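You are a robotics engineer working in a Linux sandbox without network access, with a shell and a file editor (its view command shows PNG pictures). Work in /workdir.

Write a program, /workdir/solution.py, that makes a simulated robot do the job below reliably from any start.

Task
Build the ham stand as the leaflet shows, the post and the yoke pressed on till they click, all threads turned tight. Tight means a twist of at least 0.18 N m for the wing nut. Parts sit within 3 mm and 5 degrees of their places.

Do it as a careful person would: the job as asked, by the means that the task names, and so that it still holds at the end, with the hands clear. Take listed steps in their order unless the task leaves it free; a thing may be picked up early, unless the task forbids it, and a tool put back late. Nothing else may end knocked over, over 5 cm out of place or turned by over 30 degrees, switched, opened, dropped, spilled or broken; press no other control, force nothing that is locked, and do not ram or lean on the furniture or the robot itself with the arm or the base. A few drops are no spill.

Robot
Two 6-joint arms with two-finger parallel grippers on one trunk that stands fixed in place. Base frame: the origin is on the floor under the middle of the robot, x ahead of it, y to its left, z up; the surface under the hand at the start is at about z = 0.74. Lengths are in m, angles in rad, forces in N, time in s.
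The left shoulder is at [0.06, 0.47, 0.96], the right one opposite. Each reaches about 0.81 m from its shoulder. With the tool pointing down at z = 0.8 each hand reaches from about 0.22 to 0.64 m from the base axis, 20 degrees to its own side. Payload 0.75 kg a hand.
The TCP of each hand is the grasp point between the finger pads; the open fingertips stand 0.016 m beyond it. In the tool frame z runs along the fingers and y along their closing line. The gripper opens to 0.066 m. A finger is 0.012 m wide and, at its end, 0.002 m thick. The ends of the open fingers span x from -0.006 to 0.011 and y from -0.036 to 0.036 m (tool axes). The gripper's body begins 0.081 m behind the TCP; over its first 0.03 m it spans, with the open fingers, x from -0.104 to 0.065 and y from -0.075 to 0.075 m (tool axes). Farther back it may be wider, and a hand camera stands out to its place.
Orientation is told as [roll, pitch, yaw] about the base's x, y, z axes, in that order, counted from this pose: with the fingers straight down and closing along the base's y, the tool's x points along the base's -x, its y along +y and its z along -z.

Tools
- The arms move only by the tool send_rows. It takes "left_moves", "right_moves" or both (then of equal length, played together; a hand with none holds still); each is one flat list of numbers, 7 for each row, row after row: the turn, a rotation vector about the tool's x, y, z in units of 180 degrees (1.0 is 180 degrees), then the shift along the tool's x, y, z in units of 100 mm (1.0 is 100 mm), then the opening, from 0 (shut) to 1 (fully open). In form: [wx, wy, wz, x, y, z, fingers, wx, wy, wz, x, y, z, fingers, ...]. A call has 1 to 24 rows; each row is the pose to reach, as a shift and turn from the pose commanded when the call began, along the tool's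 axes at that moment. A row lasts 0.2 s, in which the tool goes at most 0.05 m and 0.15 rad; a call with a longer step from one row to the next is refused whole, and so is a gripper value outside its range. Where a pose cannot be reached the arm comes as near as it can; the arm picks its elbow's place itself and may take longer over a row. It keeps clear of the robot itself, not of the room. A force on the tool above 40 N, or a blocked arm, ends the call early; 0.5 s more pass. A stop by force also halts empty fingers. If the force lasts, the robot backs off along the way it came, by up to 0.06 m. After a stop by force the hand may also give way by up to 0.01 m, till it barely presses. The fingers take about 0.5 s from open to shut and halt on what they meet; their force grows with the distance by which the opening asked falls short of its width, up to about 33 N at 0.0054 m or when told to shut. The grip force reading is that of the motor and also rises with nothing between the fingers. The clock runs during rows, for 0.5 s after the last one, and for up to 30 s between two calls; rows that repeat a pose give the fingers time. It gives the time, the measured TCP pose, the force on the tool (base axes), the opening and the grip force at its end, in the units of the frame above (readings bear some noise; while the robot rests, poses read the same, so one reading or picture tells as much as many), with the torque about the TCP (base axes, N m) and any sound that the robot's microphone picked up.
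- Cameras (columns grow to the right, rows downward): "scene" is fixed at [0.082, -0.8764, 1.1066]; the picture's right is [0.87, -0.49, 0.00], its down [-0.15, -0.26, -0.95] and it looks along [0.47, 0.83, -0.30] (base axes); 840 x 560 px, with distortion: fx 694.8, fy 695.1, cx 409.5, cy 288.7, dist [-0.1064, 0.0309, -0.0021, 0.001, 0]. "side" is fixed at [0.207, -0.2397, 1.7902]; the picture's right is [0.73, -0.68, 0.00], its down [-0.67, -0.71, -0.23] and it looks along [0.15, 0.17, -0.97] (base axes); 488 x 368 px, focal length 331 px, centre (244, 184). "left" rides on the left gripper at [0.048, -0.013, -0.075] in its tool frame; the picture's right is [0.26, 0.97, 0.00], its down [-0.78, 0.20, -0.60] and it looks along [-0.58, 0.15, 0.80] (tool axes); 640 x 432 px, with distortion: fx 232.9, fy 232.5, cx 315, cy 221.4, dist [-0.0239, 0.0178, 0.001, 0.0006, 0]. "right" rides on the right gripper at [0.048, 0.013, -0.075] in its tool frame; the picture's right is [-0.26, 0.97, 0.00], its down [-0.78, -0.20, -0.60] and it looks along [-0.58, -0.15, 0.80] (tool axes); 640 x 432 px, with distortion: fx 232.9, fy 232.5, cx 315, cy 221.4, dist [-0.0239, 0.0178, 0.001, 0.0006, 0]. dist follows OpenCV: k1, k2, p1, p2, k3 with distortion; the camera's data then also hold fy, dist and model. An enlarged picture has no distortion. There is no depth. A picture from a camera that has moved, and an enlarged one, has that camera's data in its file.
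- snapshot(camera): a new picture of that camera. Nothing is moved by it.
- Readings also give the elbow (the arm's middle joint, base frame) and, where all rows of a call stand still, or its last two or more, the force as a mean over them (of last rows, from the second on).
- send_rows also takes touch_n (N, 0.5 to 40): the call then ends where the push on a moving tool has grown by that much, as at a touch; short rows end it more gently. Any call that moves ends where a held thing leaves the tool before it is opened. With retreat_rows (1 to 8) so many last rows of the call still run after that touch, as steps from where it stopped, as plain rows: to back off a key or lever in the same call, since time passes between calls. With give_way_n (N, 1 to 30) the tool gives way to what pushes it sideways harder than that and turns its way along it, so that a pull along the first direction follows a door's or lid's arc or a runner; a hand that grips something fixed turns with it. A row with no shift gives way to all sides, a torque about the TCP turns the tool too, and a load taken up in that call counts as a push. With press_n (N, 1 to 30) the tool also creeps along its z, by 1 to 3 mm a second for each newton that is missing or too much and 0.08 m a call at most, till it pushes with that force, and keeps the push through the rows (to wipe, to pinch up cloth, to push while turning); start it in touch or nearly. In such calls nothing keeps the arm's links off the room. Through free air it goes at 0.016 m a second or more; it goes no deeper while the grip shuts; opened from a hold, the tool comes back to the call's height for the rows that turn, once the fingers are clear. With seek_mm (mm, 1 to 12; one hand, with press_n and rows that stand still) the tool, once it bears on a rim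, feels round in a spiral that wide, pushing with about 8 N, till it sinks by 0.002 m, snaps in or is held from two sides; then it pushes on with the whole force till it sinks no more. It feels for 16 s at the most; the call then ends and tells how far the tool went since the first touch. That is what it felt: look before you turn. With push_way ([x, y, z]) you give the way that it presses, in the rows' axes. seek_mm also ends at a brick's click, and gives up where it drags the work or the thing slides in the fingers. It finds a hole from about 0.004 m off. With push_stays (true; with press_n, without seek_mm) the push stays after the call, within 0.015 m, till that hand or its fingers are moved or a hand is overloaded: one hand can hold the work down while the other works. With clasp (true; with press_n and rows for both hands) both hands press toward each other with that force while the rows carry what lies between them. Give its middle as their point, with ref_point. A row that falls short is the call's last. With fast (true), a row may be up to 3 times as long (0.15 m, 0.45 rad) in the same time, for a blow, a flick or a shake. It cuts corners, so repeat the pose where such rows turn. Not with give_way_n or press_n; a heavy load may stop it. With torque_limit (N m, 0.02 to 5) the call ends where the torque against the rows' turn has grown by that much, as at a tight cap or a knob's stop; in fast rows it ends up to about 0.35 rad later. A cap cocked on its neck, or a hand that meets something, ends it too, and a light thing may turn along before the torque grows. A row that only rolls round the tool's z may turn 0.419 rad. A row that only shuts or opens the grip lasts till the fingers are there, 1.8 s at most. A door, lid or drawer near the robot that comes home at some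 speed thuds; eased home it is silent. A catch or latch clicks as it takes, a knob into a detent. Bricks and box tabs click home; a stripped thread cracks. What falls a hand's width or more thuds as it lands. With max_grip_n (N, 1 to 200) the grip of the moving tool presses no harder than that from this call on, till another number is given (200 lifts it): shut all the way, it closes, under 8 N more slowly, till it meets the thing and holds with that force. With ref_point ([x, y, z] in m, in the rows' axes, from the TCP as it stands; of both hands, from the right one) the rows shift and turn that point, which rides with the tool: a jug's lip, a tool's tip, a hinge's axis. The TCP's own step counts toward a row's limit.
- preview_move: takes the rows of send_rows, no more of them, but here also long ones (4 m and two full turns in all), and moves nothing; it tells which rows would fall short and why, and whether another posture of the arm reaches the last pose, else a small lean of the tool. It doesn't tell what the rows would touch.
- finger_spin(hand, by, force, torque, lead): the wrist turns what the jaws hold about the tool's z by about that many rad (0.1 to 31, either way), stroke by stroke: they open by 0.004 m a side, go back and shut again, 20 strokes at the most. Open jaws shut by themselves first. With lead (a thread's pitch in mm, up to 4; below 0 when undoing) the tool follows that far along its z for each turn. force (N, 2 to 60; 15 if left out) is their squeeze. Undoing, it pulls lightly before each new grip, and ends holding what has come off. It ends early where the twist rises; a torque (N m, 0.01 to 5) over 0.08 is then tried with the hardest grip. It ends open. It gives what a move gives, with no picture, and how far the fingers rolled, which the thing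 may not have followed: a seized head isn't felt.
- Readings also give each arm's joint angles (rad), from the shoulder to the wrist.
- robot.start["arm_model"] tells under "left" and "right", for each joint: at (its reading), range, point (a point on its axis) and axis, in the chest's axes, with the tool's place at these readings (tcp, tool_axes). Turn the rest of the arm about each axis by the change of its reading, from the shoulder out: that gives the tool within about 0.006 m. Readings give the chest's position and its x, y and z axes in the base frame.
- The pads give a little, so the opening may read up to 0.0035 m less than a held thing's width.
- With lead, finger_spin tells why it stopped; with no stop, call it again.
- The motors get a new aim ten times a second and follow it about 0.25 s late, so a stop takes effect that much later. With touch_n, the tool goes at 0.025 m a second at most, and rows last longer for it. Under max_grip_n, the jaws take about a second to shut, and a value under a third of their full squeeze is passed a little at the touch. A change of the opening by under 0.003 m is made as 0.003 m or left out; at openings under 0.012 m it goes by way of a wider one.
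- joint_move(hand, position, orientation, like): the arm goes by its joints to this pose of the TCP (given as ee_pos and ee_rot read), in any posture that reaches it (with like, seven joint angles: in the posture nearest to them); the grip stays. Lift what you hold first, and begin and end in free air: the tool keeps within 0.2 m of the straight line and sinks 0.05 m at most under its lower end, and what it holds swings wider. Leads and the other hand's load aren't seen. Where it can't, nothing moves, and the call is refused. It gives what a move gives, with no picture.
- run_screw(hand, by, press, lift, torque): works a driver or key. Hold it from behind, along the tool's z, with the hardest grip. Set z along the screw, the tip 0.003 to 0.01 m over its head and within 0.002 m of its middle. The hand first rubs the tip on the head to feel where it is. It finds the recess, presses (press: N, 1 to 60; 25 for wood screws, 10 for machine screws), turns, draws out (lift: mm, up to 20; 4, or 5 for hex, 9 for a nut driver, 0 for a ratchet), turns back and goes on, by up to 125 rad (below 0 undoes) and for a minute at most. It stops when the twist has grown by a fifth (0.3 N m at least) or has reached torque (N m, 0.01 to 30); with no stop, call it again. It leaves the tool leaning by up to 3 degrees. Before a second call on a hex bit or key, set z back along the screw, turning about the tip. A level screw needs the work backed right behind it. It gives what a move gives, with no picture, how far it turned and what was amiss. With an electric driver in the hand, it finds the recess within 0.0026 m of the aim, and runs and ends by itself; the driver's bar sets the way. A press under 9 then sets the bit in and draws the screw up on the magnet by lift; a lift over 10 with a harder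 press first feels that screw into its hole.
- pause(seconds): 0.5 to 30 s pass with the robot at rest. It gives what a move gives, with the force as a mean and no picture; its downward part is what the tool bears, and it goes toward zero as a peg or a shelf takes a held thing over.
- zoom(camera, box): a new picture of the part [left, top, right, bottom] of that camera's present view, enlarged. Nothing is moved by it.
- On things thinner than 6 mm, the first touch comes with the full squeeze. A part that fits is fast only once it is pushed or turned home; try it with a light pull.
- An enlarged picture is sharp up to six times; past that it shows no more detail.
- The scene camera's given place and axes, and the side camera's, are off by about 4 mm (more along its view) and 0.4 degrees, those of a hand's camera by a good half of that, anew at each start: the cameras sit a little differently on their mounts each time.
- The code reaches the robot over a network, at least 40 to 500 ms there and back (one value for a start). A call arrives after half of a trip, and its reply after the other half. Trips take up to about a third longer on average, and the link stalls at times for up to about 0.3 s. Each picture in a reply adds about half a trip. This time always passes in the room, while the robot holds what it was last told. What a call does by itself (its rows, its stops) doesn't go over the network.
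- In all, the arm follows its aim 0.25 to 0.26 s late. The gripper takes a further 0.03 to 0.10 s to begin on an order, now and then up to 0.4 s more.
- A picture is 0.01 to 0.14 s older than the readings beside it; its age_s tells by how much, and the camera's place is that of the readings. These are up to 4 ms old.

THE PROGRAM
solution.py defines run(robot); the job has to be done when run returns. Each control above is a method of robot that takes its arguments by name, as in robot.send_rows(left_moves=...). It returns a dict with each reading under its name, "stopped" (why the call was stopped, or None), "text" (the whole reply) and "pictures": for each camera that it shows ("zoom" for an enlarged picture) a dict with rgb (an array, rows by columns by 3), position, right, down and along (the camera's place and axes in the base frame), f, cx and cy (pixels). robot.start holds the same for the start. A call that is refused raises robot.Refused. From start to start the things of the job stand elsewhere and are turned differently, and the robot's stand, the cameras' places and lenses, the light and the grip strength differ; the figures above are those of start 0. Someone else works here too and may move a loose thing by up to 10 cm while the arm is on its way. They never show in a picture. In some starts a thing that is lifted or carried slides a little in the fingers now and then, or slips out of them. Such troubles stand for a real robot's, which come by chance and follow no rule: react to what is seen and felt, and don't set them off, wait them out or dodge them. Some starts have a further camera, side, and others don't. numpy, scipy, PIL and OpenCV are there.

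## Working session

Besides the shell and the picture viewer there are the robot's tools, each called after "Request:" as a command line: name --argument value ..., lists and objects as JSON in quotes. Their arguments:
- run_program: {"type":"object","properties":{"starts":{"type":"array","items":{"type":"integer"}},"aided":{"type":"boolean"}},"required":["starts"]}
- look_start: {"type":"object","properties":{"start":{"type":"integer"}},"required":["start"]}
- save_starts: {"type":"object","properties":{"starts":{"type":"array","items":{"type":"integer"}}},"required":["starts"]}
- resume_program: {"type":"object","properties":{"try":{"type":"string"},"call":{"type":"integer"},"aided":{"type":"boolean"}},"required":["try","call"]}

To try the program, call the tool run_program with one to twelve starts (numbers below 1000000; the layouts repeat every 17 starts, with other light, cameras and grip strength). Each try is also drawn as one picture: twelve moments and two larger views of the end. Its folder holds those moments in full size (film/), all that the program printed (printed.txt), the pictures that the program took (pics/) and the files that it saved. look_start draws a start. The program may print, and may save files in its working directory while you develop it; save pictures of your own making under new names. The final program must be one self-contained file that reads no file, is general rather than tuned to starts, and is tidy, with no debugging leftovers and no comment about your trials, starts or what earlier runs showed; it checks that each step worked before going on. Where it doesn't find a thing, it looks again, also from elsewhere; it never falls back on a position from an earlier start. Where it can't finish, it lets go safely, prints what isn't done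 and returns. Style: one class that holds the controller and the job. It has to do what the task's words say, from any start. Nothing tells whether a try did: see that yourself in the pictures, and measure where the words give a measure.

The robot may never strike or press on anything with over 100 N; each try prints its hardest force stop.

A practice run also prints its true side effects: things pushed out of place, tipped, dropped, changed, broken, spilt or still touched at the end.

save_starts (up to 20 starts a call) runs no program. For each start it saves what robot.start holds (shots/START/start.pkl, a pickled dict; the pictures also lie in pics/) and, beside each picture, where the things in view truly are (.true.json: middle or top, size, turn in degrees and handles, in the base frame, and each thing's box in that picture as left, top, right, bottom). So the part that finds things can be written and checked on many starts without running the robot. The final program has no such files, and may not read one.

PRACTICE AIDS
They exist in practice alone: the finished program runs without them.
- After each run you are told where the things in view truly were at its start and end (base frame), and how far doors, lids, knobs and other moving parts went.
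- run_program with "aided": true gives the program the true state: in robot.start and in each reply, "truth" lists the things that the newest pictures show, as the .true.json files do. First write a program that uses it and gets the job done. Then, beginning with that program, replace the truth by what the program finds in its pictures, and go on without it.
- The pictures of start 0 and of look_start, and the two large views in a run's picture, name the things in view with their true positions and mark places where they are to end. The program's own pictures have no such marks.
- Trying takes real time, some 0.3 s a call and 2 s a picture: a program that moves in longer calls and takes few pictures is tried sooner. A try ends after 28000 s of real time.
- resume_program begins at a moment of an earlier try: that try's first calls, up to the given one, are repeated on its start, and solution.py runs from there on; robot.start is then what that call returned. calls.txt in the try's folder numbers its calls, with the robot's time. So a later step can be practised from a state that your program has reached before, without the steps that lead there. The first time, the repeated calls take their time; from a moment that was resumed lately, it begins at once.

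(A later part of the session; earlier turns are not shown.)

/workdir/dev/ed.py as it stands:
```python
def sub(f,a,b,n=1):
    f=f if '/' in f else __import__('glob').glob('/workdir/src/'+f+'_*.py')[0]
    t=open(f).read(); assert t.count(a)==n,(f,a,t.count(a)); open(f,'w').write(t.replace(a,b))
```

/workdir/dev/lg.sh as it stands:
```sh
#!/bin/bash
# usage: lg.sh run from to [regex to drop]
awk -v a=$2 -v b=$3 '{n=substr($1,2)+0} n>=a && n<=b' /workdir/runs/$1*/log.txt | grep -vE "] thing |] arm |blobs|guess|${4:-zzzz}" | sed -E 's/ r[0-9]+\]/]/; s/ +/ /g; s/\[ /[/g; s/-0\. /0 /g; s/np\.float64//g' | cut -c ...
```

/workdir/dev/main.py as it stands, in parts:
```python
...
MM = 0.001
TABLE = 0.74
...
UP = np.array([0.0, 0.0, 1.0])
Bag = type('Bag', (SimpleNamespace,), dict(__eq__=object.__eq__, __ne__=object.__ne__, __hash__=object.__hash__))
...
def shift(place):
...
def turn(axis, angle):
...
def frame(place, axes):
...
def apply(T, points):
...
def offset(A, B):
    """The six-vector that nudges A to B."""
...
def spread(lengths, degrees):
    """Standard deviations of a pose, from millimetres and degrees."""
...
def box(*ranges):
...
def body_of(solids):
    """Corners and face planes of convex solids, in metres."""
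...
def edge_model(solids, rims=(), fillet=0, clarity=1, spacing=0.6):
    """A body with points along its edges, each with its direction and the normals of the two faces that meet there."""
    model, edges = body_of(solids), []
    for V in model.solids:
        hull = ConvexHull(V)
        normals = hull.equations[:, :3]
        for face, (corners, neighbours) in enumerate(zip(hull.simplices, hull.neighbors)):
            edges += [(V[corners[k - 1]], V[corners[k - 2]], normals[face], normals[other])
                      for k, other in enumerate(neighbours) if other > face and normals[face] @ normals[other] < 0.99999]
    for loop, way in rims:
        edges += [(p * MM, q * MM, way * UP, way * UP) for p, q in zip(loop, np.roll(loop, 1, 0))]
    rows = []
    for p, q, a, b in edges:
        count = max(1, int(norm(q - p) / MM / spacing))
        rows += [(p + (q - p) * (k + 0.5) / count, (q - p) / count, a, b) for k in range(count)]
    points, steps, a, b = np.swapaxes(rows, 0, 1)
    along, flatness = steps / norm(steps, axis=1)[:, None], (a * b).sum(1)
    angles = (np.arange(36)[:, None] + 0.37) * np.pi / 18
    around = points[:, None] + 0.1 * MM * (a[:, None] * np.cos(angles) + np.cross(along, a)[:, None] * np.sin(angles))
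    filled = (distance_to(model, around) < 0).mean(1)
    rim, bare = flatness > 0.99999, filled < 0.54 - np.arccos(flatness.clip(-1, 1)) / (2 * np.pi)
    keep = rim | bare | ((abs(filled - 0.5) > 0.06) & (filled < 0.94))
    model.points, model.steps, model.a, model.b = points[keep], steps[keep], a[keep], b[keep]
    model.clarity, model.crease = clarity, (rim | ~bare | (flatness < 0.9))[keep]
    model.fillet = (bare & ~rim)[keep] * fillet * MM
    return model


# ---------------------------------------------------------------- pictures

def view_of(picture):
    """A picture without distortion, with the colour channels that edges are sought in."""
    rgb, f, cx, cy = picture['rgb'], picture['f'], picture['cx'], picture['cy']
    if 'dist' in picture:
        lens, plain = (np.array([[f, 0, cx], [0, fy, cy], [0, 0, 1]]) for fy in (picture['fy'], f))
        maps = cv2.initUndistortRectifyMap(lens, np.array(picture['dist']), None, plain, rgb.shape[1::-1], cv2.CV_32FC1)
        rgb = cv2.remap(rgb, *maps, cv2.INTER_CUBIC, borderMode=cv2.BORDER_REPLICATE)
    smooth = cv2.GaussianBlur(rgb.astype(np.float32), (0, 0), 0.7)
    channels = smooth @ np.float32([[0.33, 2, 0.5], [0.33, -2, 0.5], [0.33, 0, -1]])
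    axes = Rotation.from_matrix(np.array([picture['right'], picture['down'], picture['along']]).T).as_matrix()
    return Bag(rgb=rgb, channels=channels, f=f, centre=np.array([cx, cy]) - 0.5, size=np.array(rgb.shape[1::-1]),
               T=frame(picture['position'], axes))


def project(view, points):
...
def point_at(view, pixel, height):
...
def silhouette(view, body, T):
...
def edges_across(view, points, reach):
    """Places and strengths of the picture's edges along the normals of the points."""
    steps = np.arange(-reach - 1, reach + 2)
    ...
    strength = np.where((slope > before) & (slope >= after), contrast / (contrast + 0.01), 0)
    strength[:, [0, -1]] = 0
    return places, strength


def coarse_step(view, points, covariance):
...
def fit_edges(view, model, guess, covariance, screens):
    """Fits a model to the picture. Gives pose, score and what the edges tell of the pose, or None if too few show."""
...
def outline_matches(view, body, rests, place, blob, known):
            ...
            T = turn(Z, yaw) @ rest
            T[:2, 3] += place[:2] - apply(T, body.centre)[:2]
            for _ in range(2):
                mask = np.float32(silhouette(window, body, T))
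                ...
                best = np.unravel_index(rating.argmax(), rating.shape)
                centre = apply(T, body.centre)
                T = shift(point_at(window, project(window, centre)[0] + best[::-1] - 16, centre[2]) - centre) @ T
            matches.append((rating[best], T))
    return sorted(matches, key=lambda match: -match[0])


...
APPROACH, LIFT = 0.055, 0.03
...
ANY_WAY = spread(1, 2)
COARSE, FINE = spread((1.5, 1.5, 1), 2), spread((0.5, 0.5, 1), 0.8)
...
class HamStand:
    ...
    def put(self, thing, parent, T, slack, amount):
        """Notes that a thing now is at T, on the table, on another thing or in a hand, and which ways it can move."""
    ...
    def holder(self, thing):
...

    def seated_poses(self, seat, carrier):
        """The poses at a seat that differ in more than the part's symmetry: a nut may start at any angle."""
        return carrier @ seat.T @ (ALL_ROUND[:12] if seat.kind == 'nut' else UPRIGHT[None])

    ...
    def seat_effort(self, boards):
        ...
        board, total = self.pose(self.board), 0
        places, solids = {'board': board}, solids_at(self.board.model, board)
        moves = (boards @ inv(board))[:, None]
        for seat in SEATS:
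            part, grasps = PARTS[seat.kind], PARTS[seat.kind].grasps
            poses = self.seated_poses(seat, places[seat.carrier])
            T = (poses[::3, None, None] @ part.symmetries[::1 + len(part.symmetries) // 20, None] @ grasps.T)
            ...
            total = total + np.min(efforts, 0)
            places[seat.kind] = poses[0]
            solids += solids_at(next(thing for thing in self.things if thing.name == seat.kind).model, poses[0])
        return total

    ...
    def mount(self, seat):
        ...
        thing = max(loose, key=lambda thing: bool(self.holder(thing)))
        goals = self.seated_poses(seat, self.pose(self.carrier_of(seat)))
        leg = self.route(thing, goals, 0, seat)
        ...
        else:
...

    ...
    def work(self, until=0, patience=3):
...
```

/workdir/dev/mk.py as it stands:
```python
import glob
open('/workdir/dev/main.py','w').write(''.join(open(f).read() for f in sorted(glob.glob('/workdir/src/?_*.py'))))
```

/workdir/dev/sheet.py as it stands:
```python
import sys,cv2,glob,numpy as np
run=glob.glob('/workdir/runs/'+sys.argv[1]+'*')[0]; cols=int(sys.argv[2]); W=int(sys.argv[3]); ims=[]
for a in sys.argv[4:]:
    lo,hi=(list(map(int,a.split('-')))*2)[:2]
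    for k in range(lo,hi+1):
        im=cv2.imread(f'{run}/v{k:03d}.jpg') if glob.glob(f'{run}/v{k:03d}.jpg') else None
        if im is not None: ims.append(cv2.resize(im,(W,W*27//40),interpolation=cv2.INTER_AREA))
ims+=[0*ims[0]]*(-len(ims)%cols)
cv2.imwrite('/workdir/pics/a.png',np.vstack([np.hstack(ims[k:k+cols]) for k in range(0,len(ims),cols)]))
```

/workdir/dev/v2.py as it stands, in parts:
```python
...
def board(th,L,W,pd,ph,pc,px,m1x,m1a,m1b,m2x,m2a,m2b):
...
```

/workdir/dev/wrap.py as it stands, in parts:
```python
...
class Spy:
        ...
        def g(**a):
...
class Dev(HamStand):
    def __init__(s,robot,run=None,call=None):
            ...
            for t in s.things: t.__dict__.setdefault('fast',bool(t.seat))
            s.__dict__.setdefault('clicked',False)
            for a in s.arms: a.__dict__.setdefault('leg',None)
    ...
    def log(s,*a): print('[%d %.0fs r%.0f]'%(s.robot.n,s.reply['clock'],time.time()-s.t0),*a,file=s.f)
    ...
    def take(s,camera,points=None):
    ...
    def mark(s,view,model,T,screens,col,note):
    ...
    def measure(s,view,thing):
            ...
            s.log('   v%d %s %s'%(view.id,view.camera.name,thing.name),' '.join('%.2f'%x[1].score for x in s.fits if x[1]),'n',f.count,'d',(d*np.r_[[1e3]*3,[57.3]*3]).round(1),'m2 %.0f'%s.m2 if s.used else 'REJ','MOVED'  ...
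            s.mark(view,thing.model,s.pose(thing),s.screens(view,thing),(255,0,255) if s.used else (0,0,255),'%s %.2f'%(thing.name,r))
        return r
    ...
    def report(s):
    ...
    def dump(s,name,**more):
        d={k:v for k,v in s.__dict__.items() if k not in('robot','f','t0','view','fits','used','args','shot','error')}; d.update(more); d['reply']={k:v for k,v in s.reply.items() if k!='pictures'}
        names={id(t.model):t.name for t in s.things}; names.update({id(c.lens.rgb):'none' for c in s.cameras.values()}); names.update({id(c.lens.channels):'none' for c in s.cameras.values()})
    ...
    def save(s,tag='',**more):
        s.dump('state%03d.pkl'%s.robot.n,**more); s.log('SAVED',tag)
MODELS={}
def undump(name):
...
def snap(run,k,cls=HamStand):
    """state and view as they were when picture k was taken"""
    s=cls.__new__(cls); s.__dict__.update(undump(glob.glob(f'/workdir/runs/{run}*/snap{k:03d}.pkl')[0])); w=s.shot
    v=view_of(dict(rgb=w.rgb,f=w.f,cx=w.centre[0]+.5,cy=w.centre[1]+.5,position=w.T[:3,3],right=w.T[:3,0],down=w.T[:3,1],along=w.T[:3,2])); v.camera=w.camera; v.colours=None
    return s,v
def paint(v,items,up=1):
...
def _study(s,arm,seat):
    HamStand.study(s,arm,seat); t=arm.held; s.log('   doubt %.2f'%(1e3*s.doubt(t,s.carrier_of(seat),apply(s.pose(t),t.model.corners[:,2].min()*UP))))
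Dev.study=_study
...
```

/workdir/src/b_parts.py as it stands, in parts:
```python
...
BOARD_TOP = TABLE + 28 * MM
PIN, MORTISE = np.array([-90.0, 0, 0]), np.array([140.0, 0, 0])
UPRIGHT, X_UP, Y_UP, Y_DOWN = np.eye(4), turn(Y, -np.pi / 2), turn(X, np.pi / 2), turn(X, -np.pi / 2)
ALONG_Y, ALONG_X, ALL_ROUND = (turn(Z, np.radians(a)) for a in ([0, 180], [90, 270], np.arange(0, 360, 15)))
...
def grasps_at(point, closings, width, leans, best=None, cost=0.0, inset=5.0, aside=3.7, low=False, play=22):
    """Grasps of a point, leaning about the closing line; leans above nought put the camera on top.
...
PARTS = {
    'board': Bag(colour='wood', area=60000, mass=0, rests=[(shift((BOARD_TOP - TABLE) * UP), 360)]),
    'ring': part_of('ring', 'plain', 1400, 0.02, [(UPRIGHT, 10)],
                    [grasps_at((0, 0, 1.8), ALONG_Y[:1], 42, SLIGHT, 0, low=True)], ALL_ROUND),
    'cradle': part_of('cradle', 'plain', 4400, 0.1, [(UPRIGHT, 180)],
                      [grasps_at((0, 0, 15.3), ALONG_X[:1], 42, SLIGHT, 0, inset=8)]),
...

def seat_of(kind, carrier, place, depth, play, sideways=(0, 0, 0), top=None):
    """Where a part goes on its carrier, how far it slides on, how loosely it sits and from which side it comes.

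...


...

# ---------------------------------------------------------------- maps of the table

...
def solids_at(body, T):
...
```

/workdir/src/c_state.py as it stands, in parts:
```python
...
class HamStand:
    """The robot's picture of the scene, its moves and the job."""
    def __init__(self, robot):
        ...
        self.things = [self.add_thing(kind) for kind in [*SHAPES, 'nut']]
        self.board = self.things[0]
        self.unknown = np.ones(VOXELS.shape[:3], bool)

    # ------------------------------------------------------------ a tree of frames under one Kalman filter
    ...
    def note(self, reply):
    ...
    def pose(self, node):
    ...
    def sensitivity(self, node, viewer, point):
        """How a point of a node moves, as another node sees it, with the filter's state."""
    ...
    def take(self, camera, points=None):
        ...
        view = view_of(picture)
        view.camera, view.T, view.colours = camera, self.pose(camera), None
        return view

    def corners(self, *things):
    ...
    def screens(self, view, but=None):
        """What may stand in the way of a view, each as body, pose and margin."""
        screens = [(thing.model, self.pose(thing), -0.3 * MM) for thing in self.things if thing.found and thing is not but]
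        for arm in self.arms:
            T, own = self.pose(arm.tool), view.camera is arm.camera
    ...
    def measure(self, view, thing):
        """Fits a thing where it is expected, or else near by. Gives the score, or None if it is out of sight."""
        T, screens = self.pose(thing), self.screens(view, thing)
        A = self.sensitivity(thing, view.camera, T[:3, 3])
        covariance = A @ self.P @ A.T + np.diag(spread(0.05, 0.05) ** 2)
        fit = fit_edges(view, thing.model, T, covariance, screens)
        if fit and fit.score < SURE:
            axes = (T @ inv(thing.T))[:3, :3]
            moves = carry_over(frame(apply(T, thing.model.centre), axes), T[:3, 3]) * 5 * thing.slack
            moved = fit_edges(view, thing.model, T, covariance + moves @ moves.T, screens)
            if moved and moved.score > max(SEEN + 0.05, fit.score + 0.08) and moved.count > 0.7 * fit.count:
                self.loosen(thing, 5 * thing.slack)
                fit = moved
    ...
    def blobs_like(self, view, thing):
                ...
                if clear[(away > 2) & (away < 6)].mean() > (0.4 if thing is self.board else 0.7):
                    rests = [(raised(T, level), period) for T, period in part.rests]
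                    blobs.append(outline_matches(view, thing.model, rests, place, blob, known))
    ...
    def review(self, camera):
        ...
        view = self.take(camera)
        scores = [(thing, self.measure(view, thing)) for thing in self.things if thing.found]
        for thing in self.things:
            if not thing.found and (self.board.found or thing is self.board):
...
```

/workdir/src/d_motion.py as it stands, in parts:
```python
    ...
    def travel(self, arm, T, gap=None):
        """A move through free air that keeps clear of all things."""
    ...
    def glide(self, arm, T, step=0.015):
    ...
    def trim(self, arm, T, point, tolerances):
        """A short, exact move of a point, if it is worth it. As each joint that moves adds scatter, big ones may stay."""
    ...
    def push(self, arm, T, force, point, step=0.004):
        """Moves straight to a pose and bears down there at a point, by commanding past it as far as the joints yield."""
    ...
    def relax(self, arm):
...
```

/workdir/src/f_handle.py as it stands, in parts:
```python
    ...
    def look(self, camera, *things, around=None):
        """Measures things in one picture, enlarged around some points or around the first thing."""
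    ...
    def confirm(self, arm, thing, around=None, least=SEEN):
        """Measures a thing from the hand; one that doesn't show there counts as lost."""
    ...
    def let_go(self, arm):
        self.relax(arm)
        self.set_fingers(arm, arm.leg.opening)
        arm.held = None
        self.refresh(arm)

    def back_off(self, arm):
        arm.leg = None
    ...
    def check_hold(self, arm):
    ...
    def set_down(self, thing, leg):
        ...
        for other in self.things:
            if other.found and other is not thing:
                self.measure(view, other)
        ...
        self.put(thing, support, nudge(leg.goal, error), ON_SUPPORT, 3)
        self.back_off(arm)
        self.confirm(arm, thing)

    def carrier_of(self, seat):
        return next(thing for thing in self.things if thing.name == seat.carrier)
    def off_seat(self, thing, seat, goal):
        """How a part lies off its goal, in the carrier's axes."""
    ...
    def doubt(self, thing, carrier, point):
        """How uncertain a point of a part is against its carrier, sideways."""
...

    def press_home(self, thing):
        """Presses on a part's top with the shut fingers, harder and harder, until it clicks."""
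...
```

View /workdir/pics/a.png

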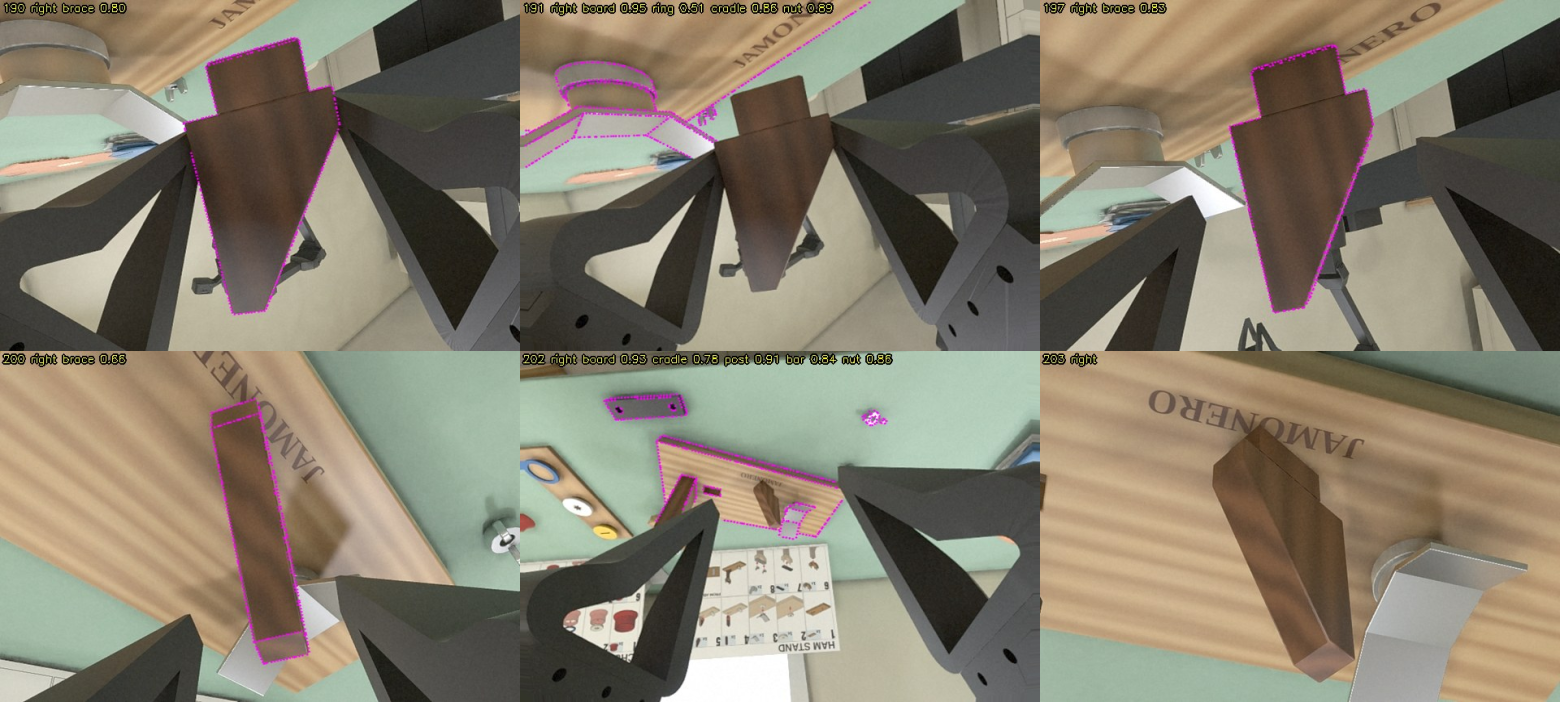

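```bash
cd /workdir; python3 - <<'E'
import sys; sys.path.insert(0,'dev')
from ed import sub
# geometry
sub('a',"""    return model


# ---------------------------------------------------------------- pictures
""","""    return model


def joined(members):
    \"\"\"One edge model of several, each given with its pose.\"\"\"
    whole = body_of([apply(T, V) / MM for model, T in members for V in model.solids])
    whole.points = np.concatenate([apply(T, model.points) for model, T in members])
    for key in ('steps', 'a', 'b'):
        vars(whole)[key] = np.concatenate([vars(model)[key] @ T[:3, :3].T for model, T in members])
    for key in ('crease', 'fillet'):
        vars(whole)[key] = np.concatenate([vars(model)[key] for model, _ in members])
    whole.clarity = np.mean([model.clarity for model, _ in members])
    return whole


# ---------------------------------------------------------------- pictures
""")
sub('a',"""               T=frame(picture['position'], axes))""","""               T=frame(picture['position'], axes), covered=None, colours=None)""")
sub('a',"""    strength[:, [0, -1]] = 0
""","""    strength[:, [0, -1]] = 0
    if view.covered is not None:
        strength *= cv2.remap(view.covered, np.float32(lines[:, 1:-1]), None, cv2.INTER_NEAREST) == 0
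""")
sub('a',"""            T[:2, 3] += place[:2] - apply(T, body.centre)[:2]
            for _ in range(2):""","""            centre = apply(T, body.centre)
            T = shift(point_at(view, project(view, place)[0], centre[2]) - centre) @ T
            for _ in range(2):""")
# parts
t=open('src/b_parts.py').read()
a=t.index('def seat_of'); b=t.index('# ---------------------------------------------------------------- maps')
t=t[:a]+'''def seat_of(kind, place, depth, play, sideways=0, top=None):
    """Where a part goes on the board, how far it slides on, how loosely it sits and how far aside it comes down.

    A part that clicks has a 'top', the height at which the shut fingers can press it home.
    """
    presses = top and np.array([g.T for g in grasps_at((0, 0, top), ALL_ROUND, 0, range(-20, 21, 10), inset=0)])
    return Bag(kind=kind, T=shift(place * MM), depth=depth * MM, play=spread(*play), clicks=bool(top), presses=presses,
               sideways=np.array([-sideways * MM, 0, 0]))


FIRM, SWIVELLING = (0.2, 0.15), (0.3, (0.2, 0.2, 1.5))
SEATS = [seat_of('ring', PIN, 21, SWIVELLING),
         seat_of('cradle', PIN + (0, 0, 8.7), 12.3, SWIVELLING),
         seat_of('post', MORTISE, 19.4, FIRM, top=155),
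         seat_of('brace', MORTISE - (42.3, 0, 0), 19.2, (0.3, 0.7), sideways=10),
         seat_of('yoke', MORTISE + (0, 0, 140), 15, FIRM, top=23),
         seat_of('bar', MORTISE + (0, 0, 190), 22.2, (0.4, (0.2, 0.2, 0.6)), sideways=28),
         seat_of('nut', MORTISE + (0, -42, 204), 8.2, SWIVELLING),
         seat_of('nut', MORTISE + (0, 42, 204), 8.2, SWIVELLING)]


'''+t[b:]
open('src/b_parts.py','w').write(t)
sub('b',"'board': Bag(colour='wood', area=60000, mass=0, rests=[(shift((BOARD_TOP - TABLE) * UP), 360)]),","'board': Bag(colour='wood', area=60000, mass=0, rests=[(shift((BOARD_TOP - TABLE) * UP), 360)], stands=[]),")
# state
sub('c',"""        self.board = self.things[0]
""","""        self.board = self.things[0]
        self.assembly = self.board.model
""")
sub('c',"view.camera, view.T, view.colours = camera, self.pose(camera), None","view.camera, view.T = camera, self.pose(camera)")
sub('c',"""        screens = [(thing.model, self.pose(thing), -0.3 * MM) for thing in self.things if thing.found and thing is not but]
""","""        screens = [(thing.model, self.pose(thing), (0.8 if self.holder(thing) else -0.3) * MM) for thing in self.things
                   if thing.found and thing is not but and not (thing.fast and but is self.board)]
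""")
sub('c',"""        \"\"\"Fits a thing where it is expected, or else near by. Gives the score, or None if it is out of sight.\"\"\"
        T, screens = self.pose(thing), self.screens(view, thing)
""","""        \"\"\"Fits a thing where it is expected, or else near by. Gives the score, or None if it is out of sight.

        The board is fitted together with all that is mounted on it, and never to the edges of a held part.
        \"\"\"
        T, screens = self.pose(thing), self.screens(view, thing)
        model = self.assembly if thing is self.board else thing.model
        held = view.camera.arm and view.camera.arm.held
        view.covered = None
        if held and held is not thing:
            view.covered = cv2.dilate(silhouette(view, held.model, self.pose(held)), np.ones((5, 5)))
""")
sub('c',"fit = fit_edges(view, thing.model, T, covariance, screens)","fit = fit_edges(view, model, T, covariance, screens)")
sub('c',"moved = fit_edges(view, thing.model, T, covariance + moves @ moves.T, screens)","moved = fit_edges(view, model, T, covariance + moves @ moves.T, screens)")
sub('c',"for T, period in part.rests]","for T, period in part.rests + part.stands]")
sub('c',"""        scores = [(thing, self.measure(view, thing)) for thing in self.things if thing.found]
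""","""        scores = [(thing, self.measure(view, thing)) for thing in self.things if thing.found and not thing.fast]
""")
# plan
sub('e',"""    def seated_poses(self, seat, carrier):
        \"\"\"The poses at a seat that differ in more than the part's symmetry: a nut may start at any angle.\"\"\"
        return carrier @ seat.T""","""    def seated_poses(self, seat):
        \"\"\"The poses at a seat that differ in more than the part's symmetry: a nut may start at any angle.\"\"\"
        return self.pose(self.board) @ seat.T""")
sub('e',"""        places, solids = {'board': board}, solids_at(self.board.model, board)
""","""        solids = solids_at(self.board.model, board)
""")
sub('e',"self.seated_poses(seat, places[seat.carrier])","self.seated_poses(seat)")
sub('e',"""            places[seat.kind] = poses[0]
""","")
sub('g',"self.seated_poses(seat, self.pose(self.carrier_of(seat)))","self.seated_poses(seat)")
# handling
t=open('src/f_handle.py').read()
a=t.index('    def carrier_of'); b=t.index('    def press_home')
t=t[:a]+'''    def off_seat(self, thing, goal):
        """How a part lies off its goal, in the board's axes."""
        return offset(goal, inv(self.pose(self.board)) @ self.pose(thing))

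    def study(self, arm, seat):
        """Measures the held part against what it goes on."""
        place = apply(self.pose(self.board) @ seat.T, box(*[(-55, 55)] * 2, (-10, 20)) * MM)
        self.look(arm.camera, arm.held, self.board, around=np.r_[self.corners(arm.held), place])

    def engage(self, arm, seat, goal):
        """Brings the held part over its seat and pecks at it until it has begun to go on."""
        thing = arm.held

        def over(height, aside):
            return self.pose(self.board) @ shift(height * UP + aside) @ goal @ inv(thing.T)

        def move_to(height, aside):
            T = over(seat.depth + height, aside)
            return self.trim(arm, T, apply(T @ thing.T, thing.model.corners[:, 2].min() * UP), FINE)

        self.travel(arm, over(seat.depth + LIFT, seat.sideways))
        self.check_hold(arm)
        self.measure(self.take(arm.camera), self.board)
        self.study(arm, seat)
        self.glide(arm, over(seat.depth + 0.006, seat.sideways), 0.008)
        if seat.sideways.any():
            self.study(arm, seat)
            self.glide(arm, over(seat.depth + 0.005, 0.05 * seat.sideways), 0.005)
        for attempt in range(6):
            aside = min(attempt // 2, 1) * 0.0012 * np.array([np.cos(2.4 * attempt), np.sin(2.4 * attempt), 0])
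            for _ in range(2):
                self.study(arm, seat)
                if not move_to(0.003, aside):
                    break
            for height in (-0.006, -0.009):
                move_to(height, aside)
                self.study(arm, seat)
                sunk = seat.depth - self.off_seat(thing, goal)[Z]
                if sunk > 0.003:
                    return
                if sunk < 0.001:
                    break
            move_to(0.004, 0)
        raise RuntimeError(f'the {thing.name} does not go on')

    def insert(self, thing, seat, leg):
        """Slides the held part onto its seat and lets go."""
        arm, goal = leg.arm, inv(self.pose(self.board)) @ leg.goal
        self.clicked = False
        self.engage(arm, seat, goal)
        for force in (3, 10, 16):
            T = self.pose(self.board) @ goal
            self.push(arm, T @ inv(thing.T), force, T[:3, 3])
            self.relax(arm)
            self.study(arm, seat)
            height = self.off_seat(thing, goal)[Z]
            if self.clicked if seat.clicks else height < 0.0015:
                break
        if height > (0.005 if seat.clicks else 0.003) and not self.clicked:
            raise RuntimeError(f'the {thing.name} sticks on the way')
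        T = self.pose(thing)
        self.let_go(arm)
        self.put(thing, self.board, T, ANY_WAY, 1)
        thing.seat = seat
        self.back_off(arm)
        if self.clicked or not seat.clicks:
            self.settle(thing, arm)

    def settle(self, thing, arm):
        """Checks that a part lies right down on its seat and makes it one with the board."""
        seat = thing.seat
        yaws = np.arctan2(*(thing.T @ PARTS[thing.name].symmetries)[:, 1::-1, 0].T)
        askew = yaws[abs(yaws).argmin()] * (seat.play[5] < np.radians(1))
        T = seat.T @ turn(Z, np.arctan2(thing.T[1, 0], thing.T[0, 0]) - askew)
        self.put(thing, self.board, self.pose(self.board) @ T, seat.play, 1)
        self.look(arm.camera, self.board, thing, around=self.corners(thing))
        thing.fast = True
        self.assembly = joined([(self.board.model, UPRIGHT)] + [(part.model, part.T) for part in self.things if part.fast])

'''+t[b:]
open('src/f_handle.py','w').write(t)
sub('f',"""        self.relax(arm)
        thing.fast = True
        self.settle(thing)
        self.back_off(arm)
        self.look(arm.camera, thing, thing.parent)
""","""        self.relax(arm)
        self.back_off(arm)
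        self.settle(thing, arm)
""")
sub('f',"if other.found and other is not thing:","if other.found and not other.fast and other is not thing:")
sub('f',"""        self.back_off(arm)
        self.confirm(arm, thing)
""","""        self.back_off(arm)
        self.confirm(arm, thing)
        thing.sought = True
""")
# dev
sub('dev/wrap.py',"""    HamStand.study(s,arm,seat); t=arm.held; s.log('   doubt %.2f'%(1e3*s.doubt(t,s.carrier_of(seat),apply(s.pose(t),t.model.corners[:,2].min()*UP))))""",
"""    HamStand.study(s,arm,seat); t=arm.held; A=s.sensitivity(t,s.board,apply(s.pose(t),t.model.corners[:,2].min()*UP))[:2]; s.log('   doubt %.2f'%(1e3*np.sqrt(np.trace(A@s.P@A.T))))""")
sub('dev/wrap.py',"s.mark(view,thing.model,s.pose(thing),s.screens(view,thing)","s.mark(view,s.fits[0][0],s.pose(thing),s.screens(view,thing)")
sub('dev/wrap.py',"'args','shot','error')}","'args','shot','error','assembly')}")
sub('dev/wrap.py',"""            s.__dict__.setdefault('clicked',False)""","""            reattach(s)""")
sub('dev/wrap.py',"MODELS={}","""def reattach(s):
    for t in s.things:
        if t.parent is not None and t.parent is not s.board and t.seat: t.T=inv(s.pose(s.board))@s.pose(t); t.parent=s.board
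    s.assembly=joined([(s.board.model,UPRIGHT)]+[(t.model,t.T) for t in s.things if t.__dict__.get('fast')])
MODELS={}""")
sub('dev/wrap.py',"w=s.shot\n","w=s.shot; reattach(s)\n")
E
python3 dev/mk.py; cd dev; cat > v3.py <<'E'
from wrap import *
ims=[]
for k in (313,326,327,329,331,334):
    s,v=snap('022_start22',k); t=time.time()
    if k>313:
        for th in s.things:
            if th.fast and th.seat: th.T=th.seat.T@turn(Z,np.round(np.arctan2(th.T[1,0],th.T[0,0])/np.pi)*np.pi)
        reattach(s)
    B=s.pose(s.board); r=HamStand.measure(s,v,s.board); p=(MORTISE+(0,0,200))*MM
    print(k,r,'%.2fs'%(time.time()-t),(apply(s.pose(s.board),p)-apply(B,p))*1e3, s.arms[1].held and s.off_seat(s.arms[1].held,SEATS[5].T)*U)
    ims.append(cv2.resize(paint(v,[(s.assembly,s.pose(s.board),s.screens(v,s.board))],2),(600,405),interpolation=cv2.INTER_AREA))
cv2.imwrite('../pics/a.png',np.vstack([np.hstack(ims[:3]),np.hstack(ims[3:])]))
E
python3 v3.py
```

```text
313 0.7249493676587041 0.20s [ 0.07 -0.05  0.  ] None
326 0.6710716846861895 0.26s [-0.01 -0.01  0.  ] [   0.49   -2.45   53.73    0.01   -0.22 -179.19]
327 0.6834006337921407 0.27s [-0.02 -0.03 -0.01] [   0.43   -2.27   53.76   -0.01   -0.22 -179.21]
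329 0.652097009078562 0.28s [0.02 0.06 0.03] [   3.17    0.43   26.47   -1.32    0.05 -179.28]
331 0.5919759055853729 0.26s [0.   0.03 0.01] [   2.86    0.09   25.     -1.69    0.33 -179.07]
334 0.6402282930097926 0.27s [0.02 0.05 0.02] [   3.46    0.44   22.5    -3.19    1.51 -179.08]
```

View /workdir/pics/a.png

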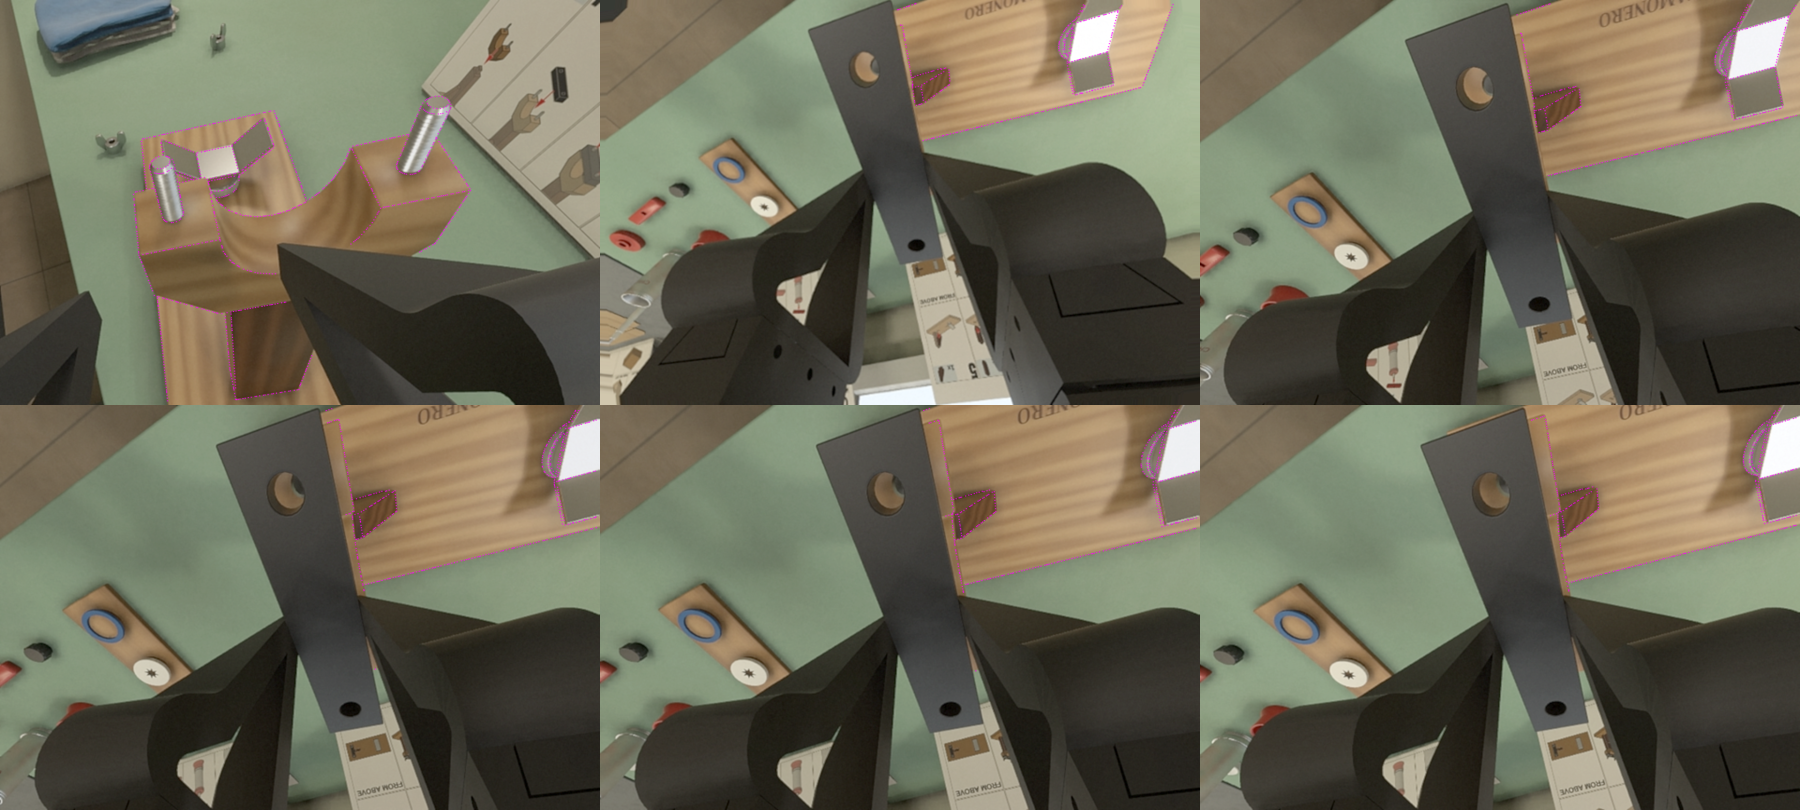

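```bash
cd /workdir; cat > solution.py <<'E'
import sys; sys.path.insert(0,'/workdir/dev')
from wrap import *
class Stop(Exception): pass
class D(Dev):
    def insert(s,t,seat,leg):
        if t.name=='nut': s.save(args=(t,seat,leg)); raise Stop()
        super().insert(t,seat,leg)
def run(robot):
    s=D(robot,'022_start22',313)
    try: s.work(0); print(getattr(s,'error',''))
    except Stop: return
    except Exception: traceback.print_exc(file=sys.stdout)
    s.report(); s.save()
E
```

```text
(no output)
```

Request:
resume_program --try "022_start22" --call 313

```text
start 22: the program ran to its end; ended at 659 s after 63 calls; force stops 0; side effects: ham nut0 is still touched; picture: runs/023_start22/film.png
truly, at the start (base frame, m): ham stand board middle [0.56, 0.042, 0.764], turned -85.0 degrees; glide ring middle [0.528, 0.321, 0.744], turned -22.0 degrees; swivel cradle middle [0.395, 0.358, 0.76], turned 127.0 degrees; wooden brace middle [0.354, 0.044, 0.749], turned -117.0 degrees; clamp bar middle [0.386, -0.29, 0.747], turned -69.0 degrees; wooden post middle [0.355, -0.132, 0.754], turned -86.0 degrees; hoof yoke middle [0.589, -0.273, 0.756], turned -103.0 degrees; wing nut middle [0.336, 0.26, 0.751], turned 162.0 degrees; wing nut middle [0.535, 0.406, 0.751], turned -141.0 degrees; folded blue t-shirt middle [0.4, 0.575, 0.771], turned -89.0 degrees
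truly, at the end (base frame, m): ham stand board middle [0.411, 0.019, 0.764], turned -101.0 degrees; glide ring middle [0.428, 0.106, 0.772], turned -124.0 degrees; swivel cradle middle [0.428, 0.107, 0.797], turned -101.0 degrees; wooden brace middle [0.393, -0.077, 0.798], turned -101.0 degrees; clamp bar middle [0.385, -0.118, 0.965], turned -101.0 degrees; wooden post middle [0.384, -0.119, 0.836], turned 80.0 degrees; hoof yoke middle [0.384, -0.119, 0.944], turned -101.0 degrees; wing nut middle [0.284, 0.021, 0.78], turned 123.0 degrees; wing nut middle [0.535, 0.406, 0.751], turned -141.0 degrees; folded blue t-shirt middle [0.4, 0.575, 0.771], turned -89.0 degrees
```

```bash
cd /workdir; dev/lg.sh 023 0 999 "follow|set_fingers" 170
```

```text
[313 548s] > pick bar right g15 legs 1 last 1 goal [0.38 -0.12 0.96] lean 0
[316 557s] v316 right bar 0.87 n 304 d [-0.1 -0.8 -0.3 -0.1 0. 0. ] m2 0 
[318 560s] v318 right bar 0.87 n 315 d [-0.3 -0.1 -0.1 0 0. 0 ] m2 0 
[320 562s] v320 right bar 0.86 n 318 d [0.2 0.2 0.2 0. 0 0 ] m2 1 
[320 562s] trim [0.7 0.5 0.7 0.1 -0.4 0.1] -> ok
[323 567s] v323 right bar 0.91 n 301 d [-0.1 0 0.1 0. 0 0.1] m2 0 
[323 567s] > insert bar lean 0
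[325 572s] v325 right bar 0.90 n 304 d [0 0. 0.1 0. 0. 0 ] m2 0 
[326 572s] v326 right board 0.77 n 330 d [0.3 -0.1 0.1 0 0 0 ] m2 1 
[327 572s] v327 right bar 0.90 n 306 d [0 0. 0. 0. 0. -0.] m2 0 
[327 572s] v327 right board 0.72 n 338 d [0 0.1 0.1 0 0 0. ] m2 0 
[327 572s] doubt 0.34
[329 576s] v329 right bar 0.89 n 305 d [0 0. 0. 0. 0. -0.] m2 0 
[329 576s] v329 right board 0.73 n 376 d [-0.1 0.3 0.3 0. 0 0. ] m2 0 
[329 576s] doubt 0.30
[331 580s] v331 right bar 0.88 n 296 d [0 0 0. 0. 0. 0.] m2 0 
[331 580s] v331 right board 0.67 0.69 n 270 d [-0.1 0.1 0.2 0. 0 0. ] m2 0 
[331 580s] doubt 0.43
[332 583s] trim [-2.4 -1.5 -1.8 -0.1 0.2 0.1] -> [0 -0.9 -0.3 0. -0.4 -0.3] [0. 0. 5. 6. 4. -7.]
[333 583s] v333 right bar 0.91 n 291 d [0. 0 0. 0. 0. -0.] m2 0 
[333 583s] v333 right board 0.67 0.66 n 329 d [-0.3 0.5 0.2 0. 0. 0. ] m2 2 
[333 583s] doubt 0.35
[333 583s] trim [-0.2 -0.6 -0.2 0.1 -0.4 -0.3] -> ok
[334 586s] trim [-0.1 -0.6 -9.2 0.1 -0.4 -0.3] -> [-0.1 -0.6 -2.1 0. -0.4 -0.2] [0. 0. 24. 0. -25. 2.]
[335 586s] v335 right bar 0.90 n 290 d [0 0 0. 0. 0. -0.] m2 0 
[335 586s] v335 right board 0.67 0.68 n 325 d [0.3 0.1 0.2 0. 0 0. ] m2 1 
[335 586s] doubt 0.31
[335 586s] off_seat [-0.6 -0.1 18.1 -0.4 -0.1 0.2]
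[336 589s] push 3 N: left [0.8 0.3 0.2 0.2 0 0.2] F [8.4, 7.6, 8.4]
[338 590s] v338 right bar 0.90 n 270 d [0. 0. 0 0 0. -0.] m2 0 
[338 590s] v338 right board 0.55 0.55 n 409 d [-1.2 -1.5 -1.2 -0.2 0.2 0. ] m2 6 
[338 590s] doubt 0.32
[338 590s] off_seat [-0.7 0.7 0.8 0 0.2 0.2]
[342 597s] v342 right board 0.82 n 516 d [0.7 0.7 0.6 0.1 -0.1 0 ] m2 1 
[342 597s] v342 right bar 0.89 n 296 d [0.5 0.4 0.3 0 -0.1 0.1] m2 2 
[342 597s] > pick nut left g10 legs 2 last 0 goal [0.28 0.02 0.74] lean 0
[345 605s] v345 left nut 0.80 n 188 d [-0.1 0.4 -0.3 0. 0. 0.1] m2 1 
[347 608s] v347 left nut 0.77 n 195 d [0.4 -0.6 0.3 -0.1 -0.1 0 ] m2 1 
[349 611s] v349 left nut 0.90 n 191 d [0.3 0 0.2 0 0 0. ] m2 1 
[350 614s] trim [1.9 -2.5 1.3 -0.3 -0.3 0.1] -> [0.7 -0.2 0.2 0.1 -0.3 0. ] [0. 0. -7. -10. 4. 7.]
[351 614s] v351 left nut 0.90 n 189 d [-0.3 0.2 -0.1 0. 0.1 0. ] m2 1 
[351 614s] trim [0.3 0. 0. 0.1 -0.3 0. ] -> ok
[354 618s] v354 left nut 0.96 n 168 d [1. -0.3 0.2 0.1 0.6 0.1] m2 1 
[354 618s] > set_down nut
[356 622s] v356 left nut 0.87 n 160 d [0.1 0 -0.1 -0.1 0. 0. ] m2 0 
[357 622s] v357 left board 0.57 0.65 n 474 d [-1. 0.8 -1.1 0.3 0.1 -0.1] m2 3 
[363 634s] v363 left nut 0.77 n 193 d [0. 0.6 -0.2 0. 0. -0.5] m2 0 
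[363 634s] > pick nut right g10 legs 1 last 1 goal [0.34 -0.11 0.97] lean 0
[367 646s] v367 right nut 0.75 n 176 d [-0.6 0.6 -0.1 0. 0. -0.1] m2 0 
[369 649s] v369 right nut 0.76 n 191 d [0.1 0.6 0 0. 0 0.1] m2 2 
[371 652s] v371 right nut 0.86 n 188 d [-0.3 -0.6 0.1 -0.1 0. 0 ] m2 4 
[372 654s] trim [0.1 2.2 1.4 0.4 -0.2 -0.1] -> [-0.1 -1.1 -0.5 -0.3 -0.3 -0.4] [0. 0. -7. 7. -3. -9.]
[373 654s] v373 right nut 0.87 n 189 d [0.3 0.3 0.3 0.1 0 0. ] m2 2 
[373 654s] trim [0.2 -0.7 -0.2 -0.2 -0.4 -0.4] -> ok
[376 658s] v376 right nut 0.86 n 172 d [0 0. 0 -0.2 -0.1 -0.1] m2 0 
[376 658s] SAVED 
```

```bash
cd /workdir; cat > solution.py <<'E'
import sys; sys.path.insert(0,'/workdir/dev')
from wrap import *
def run(robot):
    s=Dev(robot,'023_start22',376)
    try:
        nut,seat,leg=s.args; arm=leg.arm; goal=inv(s.pose(s.board))@leg.goal
        over=lambda h:s.pose(s.board)@shift(h*UP)@goal@inv(nut.T)
        def move_to(h):
            T=over(seat.depth+h); return s.trim(arm,T,apply(T@nut.T,[0,0,0]),FINE)
        s.travel(arm,over(seat.depth+LIFT)); s.check_hold(arm); s.measure(s.take(arm.camera),s.board); s.study(arm,seat)
        s.glide(arm,over(seat.depth+.006),.008)
        for _ in range(3):
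            s.study(arm,seat)
            if not move_to(.002): break
        s.off_seat(nut,goal); s.log('q',arm.q,'nut in tool',nut.T[:3,3]*1e3,(arm.tool.T@nut.T)[:3]*[1,1,1,1e3])
        s.save(args=(nut,seat,leg))
        move_to(-.004); s.study(arm,seat); s.off_seat(nut,goal)
        s.push(arm,over(seat.depth-.002),3,s.pose(nut)[:3,3]); s.study(arm,seat); s.off_seat(nut,goal)
        s.relax(arm)
        for by in (3,6,31,31):
            s.note(s.robot.finger_spin(hand=arm.name,by=by,lead=1.25,force=20,torque=.3)); s.log('spin',arm.q,arm.gap,s.pose(arm.tool)[:3,3]*1e3)
            s.take(arm.camera,s.corners(nut)); s.take(s.cameras['scene'],s.corners(nut))
    except Exception: traceback.print_exc(file=sys.stdout)
    s.report(); s.save()
E
```

```text
(no output)
```

Request:
resume_program --try "023_start22" --call 376

```text
start 22: the program ran to its end; ended at 801 s after 26 calls; force stops 0; side effects: none; picture: runs/024_start22/film.png
truly, at the start (base frame, m): ham stand board middle [0.56, 0.042, 0.764], turned -85.0 degrees; glide ring middle [0.528, 0.321, 0.744], turned -22.0 degrees; swivel cradle middle [0.395, 0.358, 0.76], turned 127.0 degrees; wooden brace middle [0.354, 0.044, 0.749], turned -117.0 degrees; clamp bar middle [0.386, -0.29, 0.747], turned -69.0 degrees; wooden post middle [0.355, -0.132, 0.754], turned -86.0 degrees; hoof yoke middle [0.589, -0.273, 0.756], turned -103.0 degrees; wing nut middle [0.336, 0.26, 0.751], turned 162.0 degrees; wing nut middle [0.535, 0.406, 0.751], turned -141.0 degrees; folded blue t-shirt middle [0.4, 0.575, 0.771], turned -89.0 degrees
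truly, at the end (base frame, m): ham stand board middle [0.411, 0.019, 0.764], turned -101.0 degrees; glide ring middle [0.428, 0.106, 0.772], turned -124.0 degrees; swivel cradle middle [0.428, 0.107, 0.797], turned -101.0 degrees; wooden brace middle [0.393, -0.077, 0.798], turned -101.0 degrees; clamp bar middle [0.383, -0.118, 0.965], turned -101.0 degrees; wooden post middle [0.384, -0.119, 0.836], turned 80.0 degrees; hoof yoke middle [0.384, -0.119, 0.944], turned -101.0 degrees; wing nut middle [0.343, -0.111, 0.99], turned 75.0 degrees; wing nut middle [0.535, 0.406, 0.751], turned -141.0 degrees; folded blue t-shirt middle [0.4, 0.575, 0.771], turned -89.0 degrees; folded white t-shirt middle [0.41, 0.579, 0.75], turned -91.0 degrees; sealing ring middle [0.375, -0.44, 0.76], turned 90.0 degrees; star disc middle [0.46, -0.44, 0.761], turned 90.0 degrees; disc board middle [0.46, -0.44, 0.749], turned -90.0 degrees
```

```bash
cd /workdir; cat runs/024*/printed.txt; dev/lg.sh 024 0 999 "follow|set_fingers|doubt" 420; python3 dev/sheet.py 024 4 440 384-410
```

```text
[379 668s] v379 right nut 0.45 0.49 n 160 d [0 -0.1 -0.1 -0.1 0. 0 ] m2 1 
[380 668s] v380 right board 0.79 n 489 d [0.3 0.1 0.9 0. 0 0 ] m2 1 
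[381 668s] v381 right nut 0.43 0.54 n 165 d [0.1 -0.3 0.2 -0.4 0.5 2.6] m2 1 MOVED
[381 668s] v381 right board 0.79 n 665 d [-0.1 -0.2 0. 0 0. 0 ] m2 1 
[383 673s] v383 right nut 0.55 0.57 n 148 d [0. 0.1 -0.3 0.5 0 0.3] m2 0 
[383 673s] v383 right board 0.79 n 662 d [-0.3 0. -0.1 0 0. 0. ] m2 0 
[384 675s] trim [0.4 -0.4 -4.2 -0.6 -0.1 -0.4] -> [-0.3 0.1 -0.1 0. -0.2 -0.1] [0. 9. 0. -4. 1. 6.]
[385 675s] v385 right nut 0.56 0.56 n 139 d [0. 0. 0 0.2 0 0.1] m2 0 
[385 675s] v385 right board 0.77 n 656 d [0.3 -0.3 0.1 0 0 0 ] m2 2 
[385 675s] trim [-0.2 -0.1 0.1 -0.2 -0.3 -0.1] -> ok
[385 675s] off_seat [-0.1 0.2 10.1 -0.3 0.1 0.1]
[385 675s] q [0.91 0.36 1.28 -0.02 1.52 -0.4 ] nut in tool [0.19 -0.05 20.07] [[-1. 0.05 0.01 -0.33]
 [0.05 1. -0.01 0.13]
[385 675s] SAVED 
[386 678s] trim [-0.2 -0.1 -5.9 -0.2 -0.3 -0.1] -> [-0.3 -1. -3.3 -0.6 -0.1 -0.1] [0. -2. 12. 2. -17. 0.]
[387 678s] v387 right nut 0.24 0.54 n 141 d [-0.2 -1.1 0 0. 0.5 0.6] m2 0 MOVED
[387 678s] v387 right board 0.76 n 659 d [0.2 0.5 0.5 0.1 0 0. ] m2 1 
[387 678s] off_seat [0.3 -0.1 7.2 -0.8 0.4 0.7]
[388 680s] push 3 N: left [-0.5 -0.6 0.5 0 0.1 0. ] F [-3.4, -6.1, 4.9]
[389 680s] v389 right nut 0.53 0.54 n 147 d [0. -0.1 0 0.1 -0.1 0. ] m2 0 
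[389 680s] v389 right board 0.78 n 659 d [-0.7 -0.6 -0.7 -0.1 0.1 0. ] m2 4 
[389 680s] off_seat [0.3 0 7.1 0.1 0.2 0. ]
[391 682s] !! finger_spin None {'fingers rolled': 2.985, 'strokes': 3} fingers rolled: 2.985 | strokes: 3
[391 727s] spin [0.91 0.36 1.29 -0.02 1.5 3.06] 0.0655 [342.31 -112.61 997.46]
[394 727s] !! finger_spin the force on the tool changed by as much as was asked; the commanded pose is now the measured one {'fingers rolled': 0.035, 'strokes': 2} stopped: the force on the tool changed by as much as was asked; the commanded pose is now the measured one | fingers rolled: 0.035 | strokes: 2
[394 792s] spin [0.91 0.36 1.24 -0.02 1.57 3.06] 0.0661 [340.25 -114.29 1012.63]
[397 792s] !! finger_spin the jaws are shut, and hold nothing {'fingers rolled': 0.0, 'strokes': 0} fingers rolled: 0.0 | strokes: 0 | stopped: the jaws are shut, and hold nothing
[397 797s] spin [0.91 0.36 1.24 -0.01 1.57 3.06] 0.0 [338.83 -112.7 1014.28]
[400 797s] !! finger_spin the jaws are shut, and hold nothing {'fingers rolled': 0.0, 'strokes': 0} fingers rolled: 0.0 | strokes: 0 | stopped: the jaws are shut, and hold nothing
[400 800s] spin [0.91 0.36 1.24 -0.01 1.57 3.06] 0.0 [339.15 -112.94 1014.28]
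[402 800s] SAVED 
```

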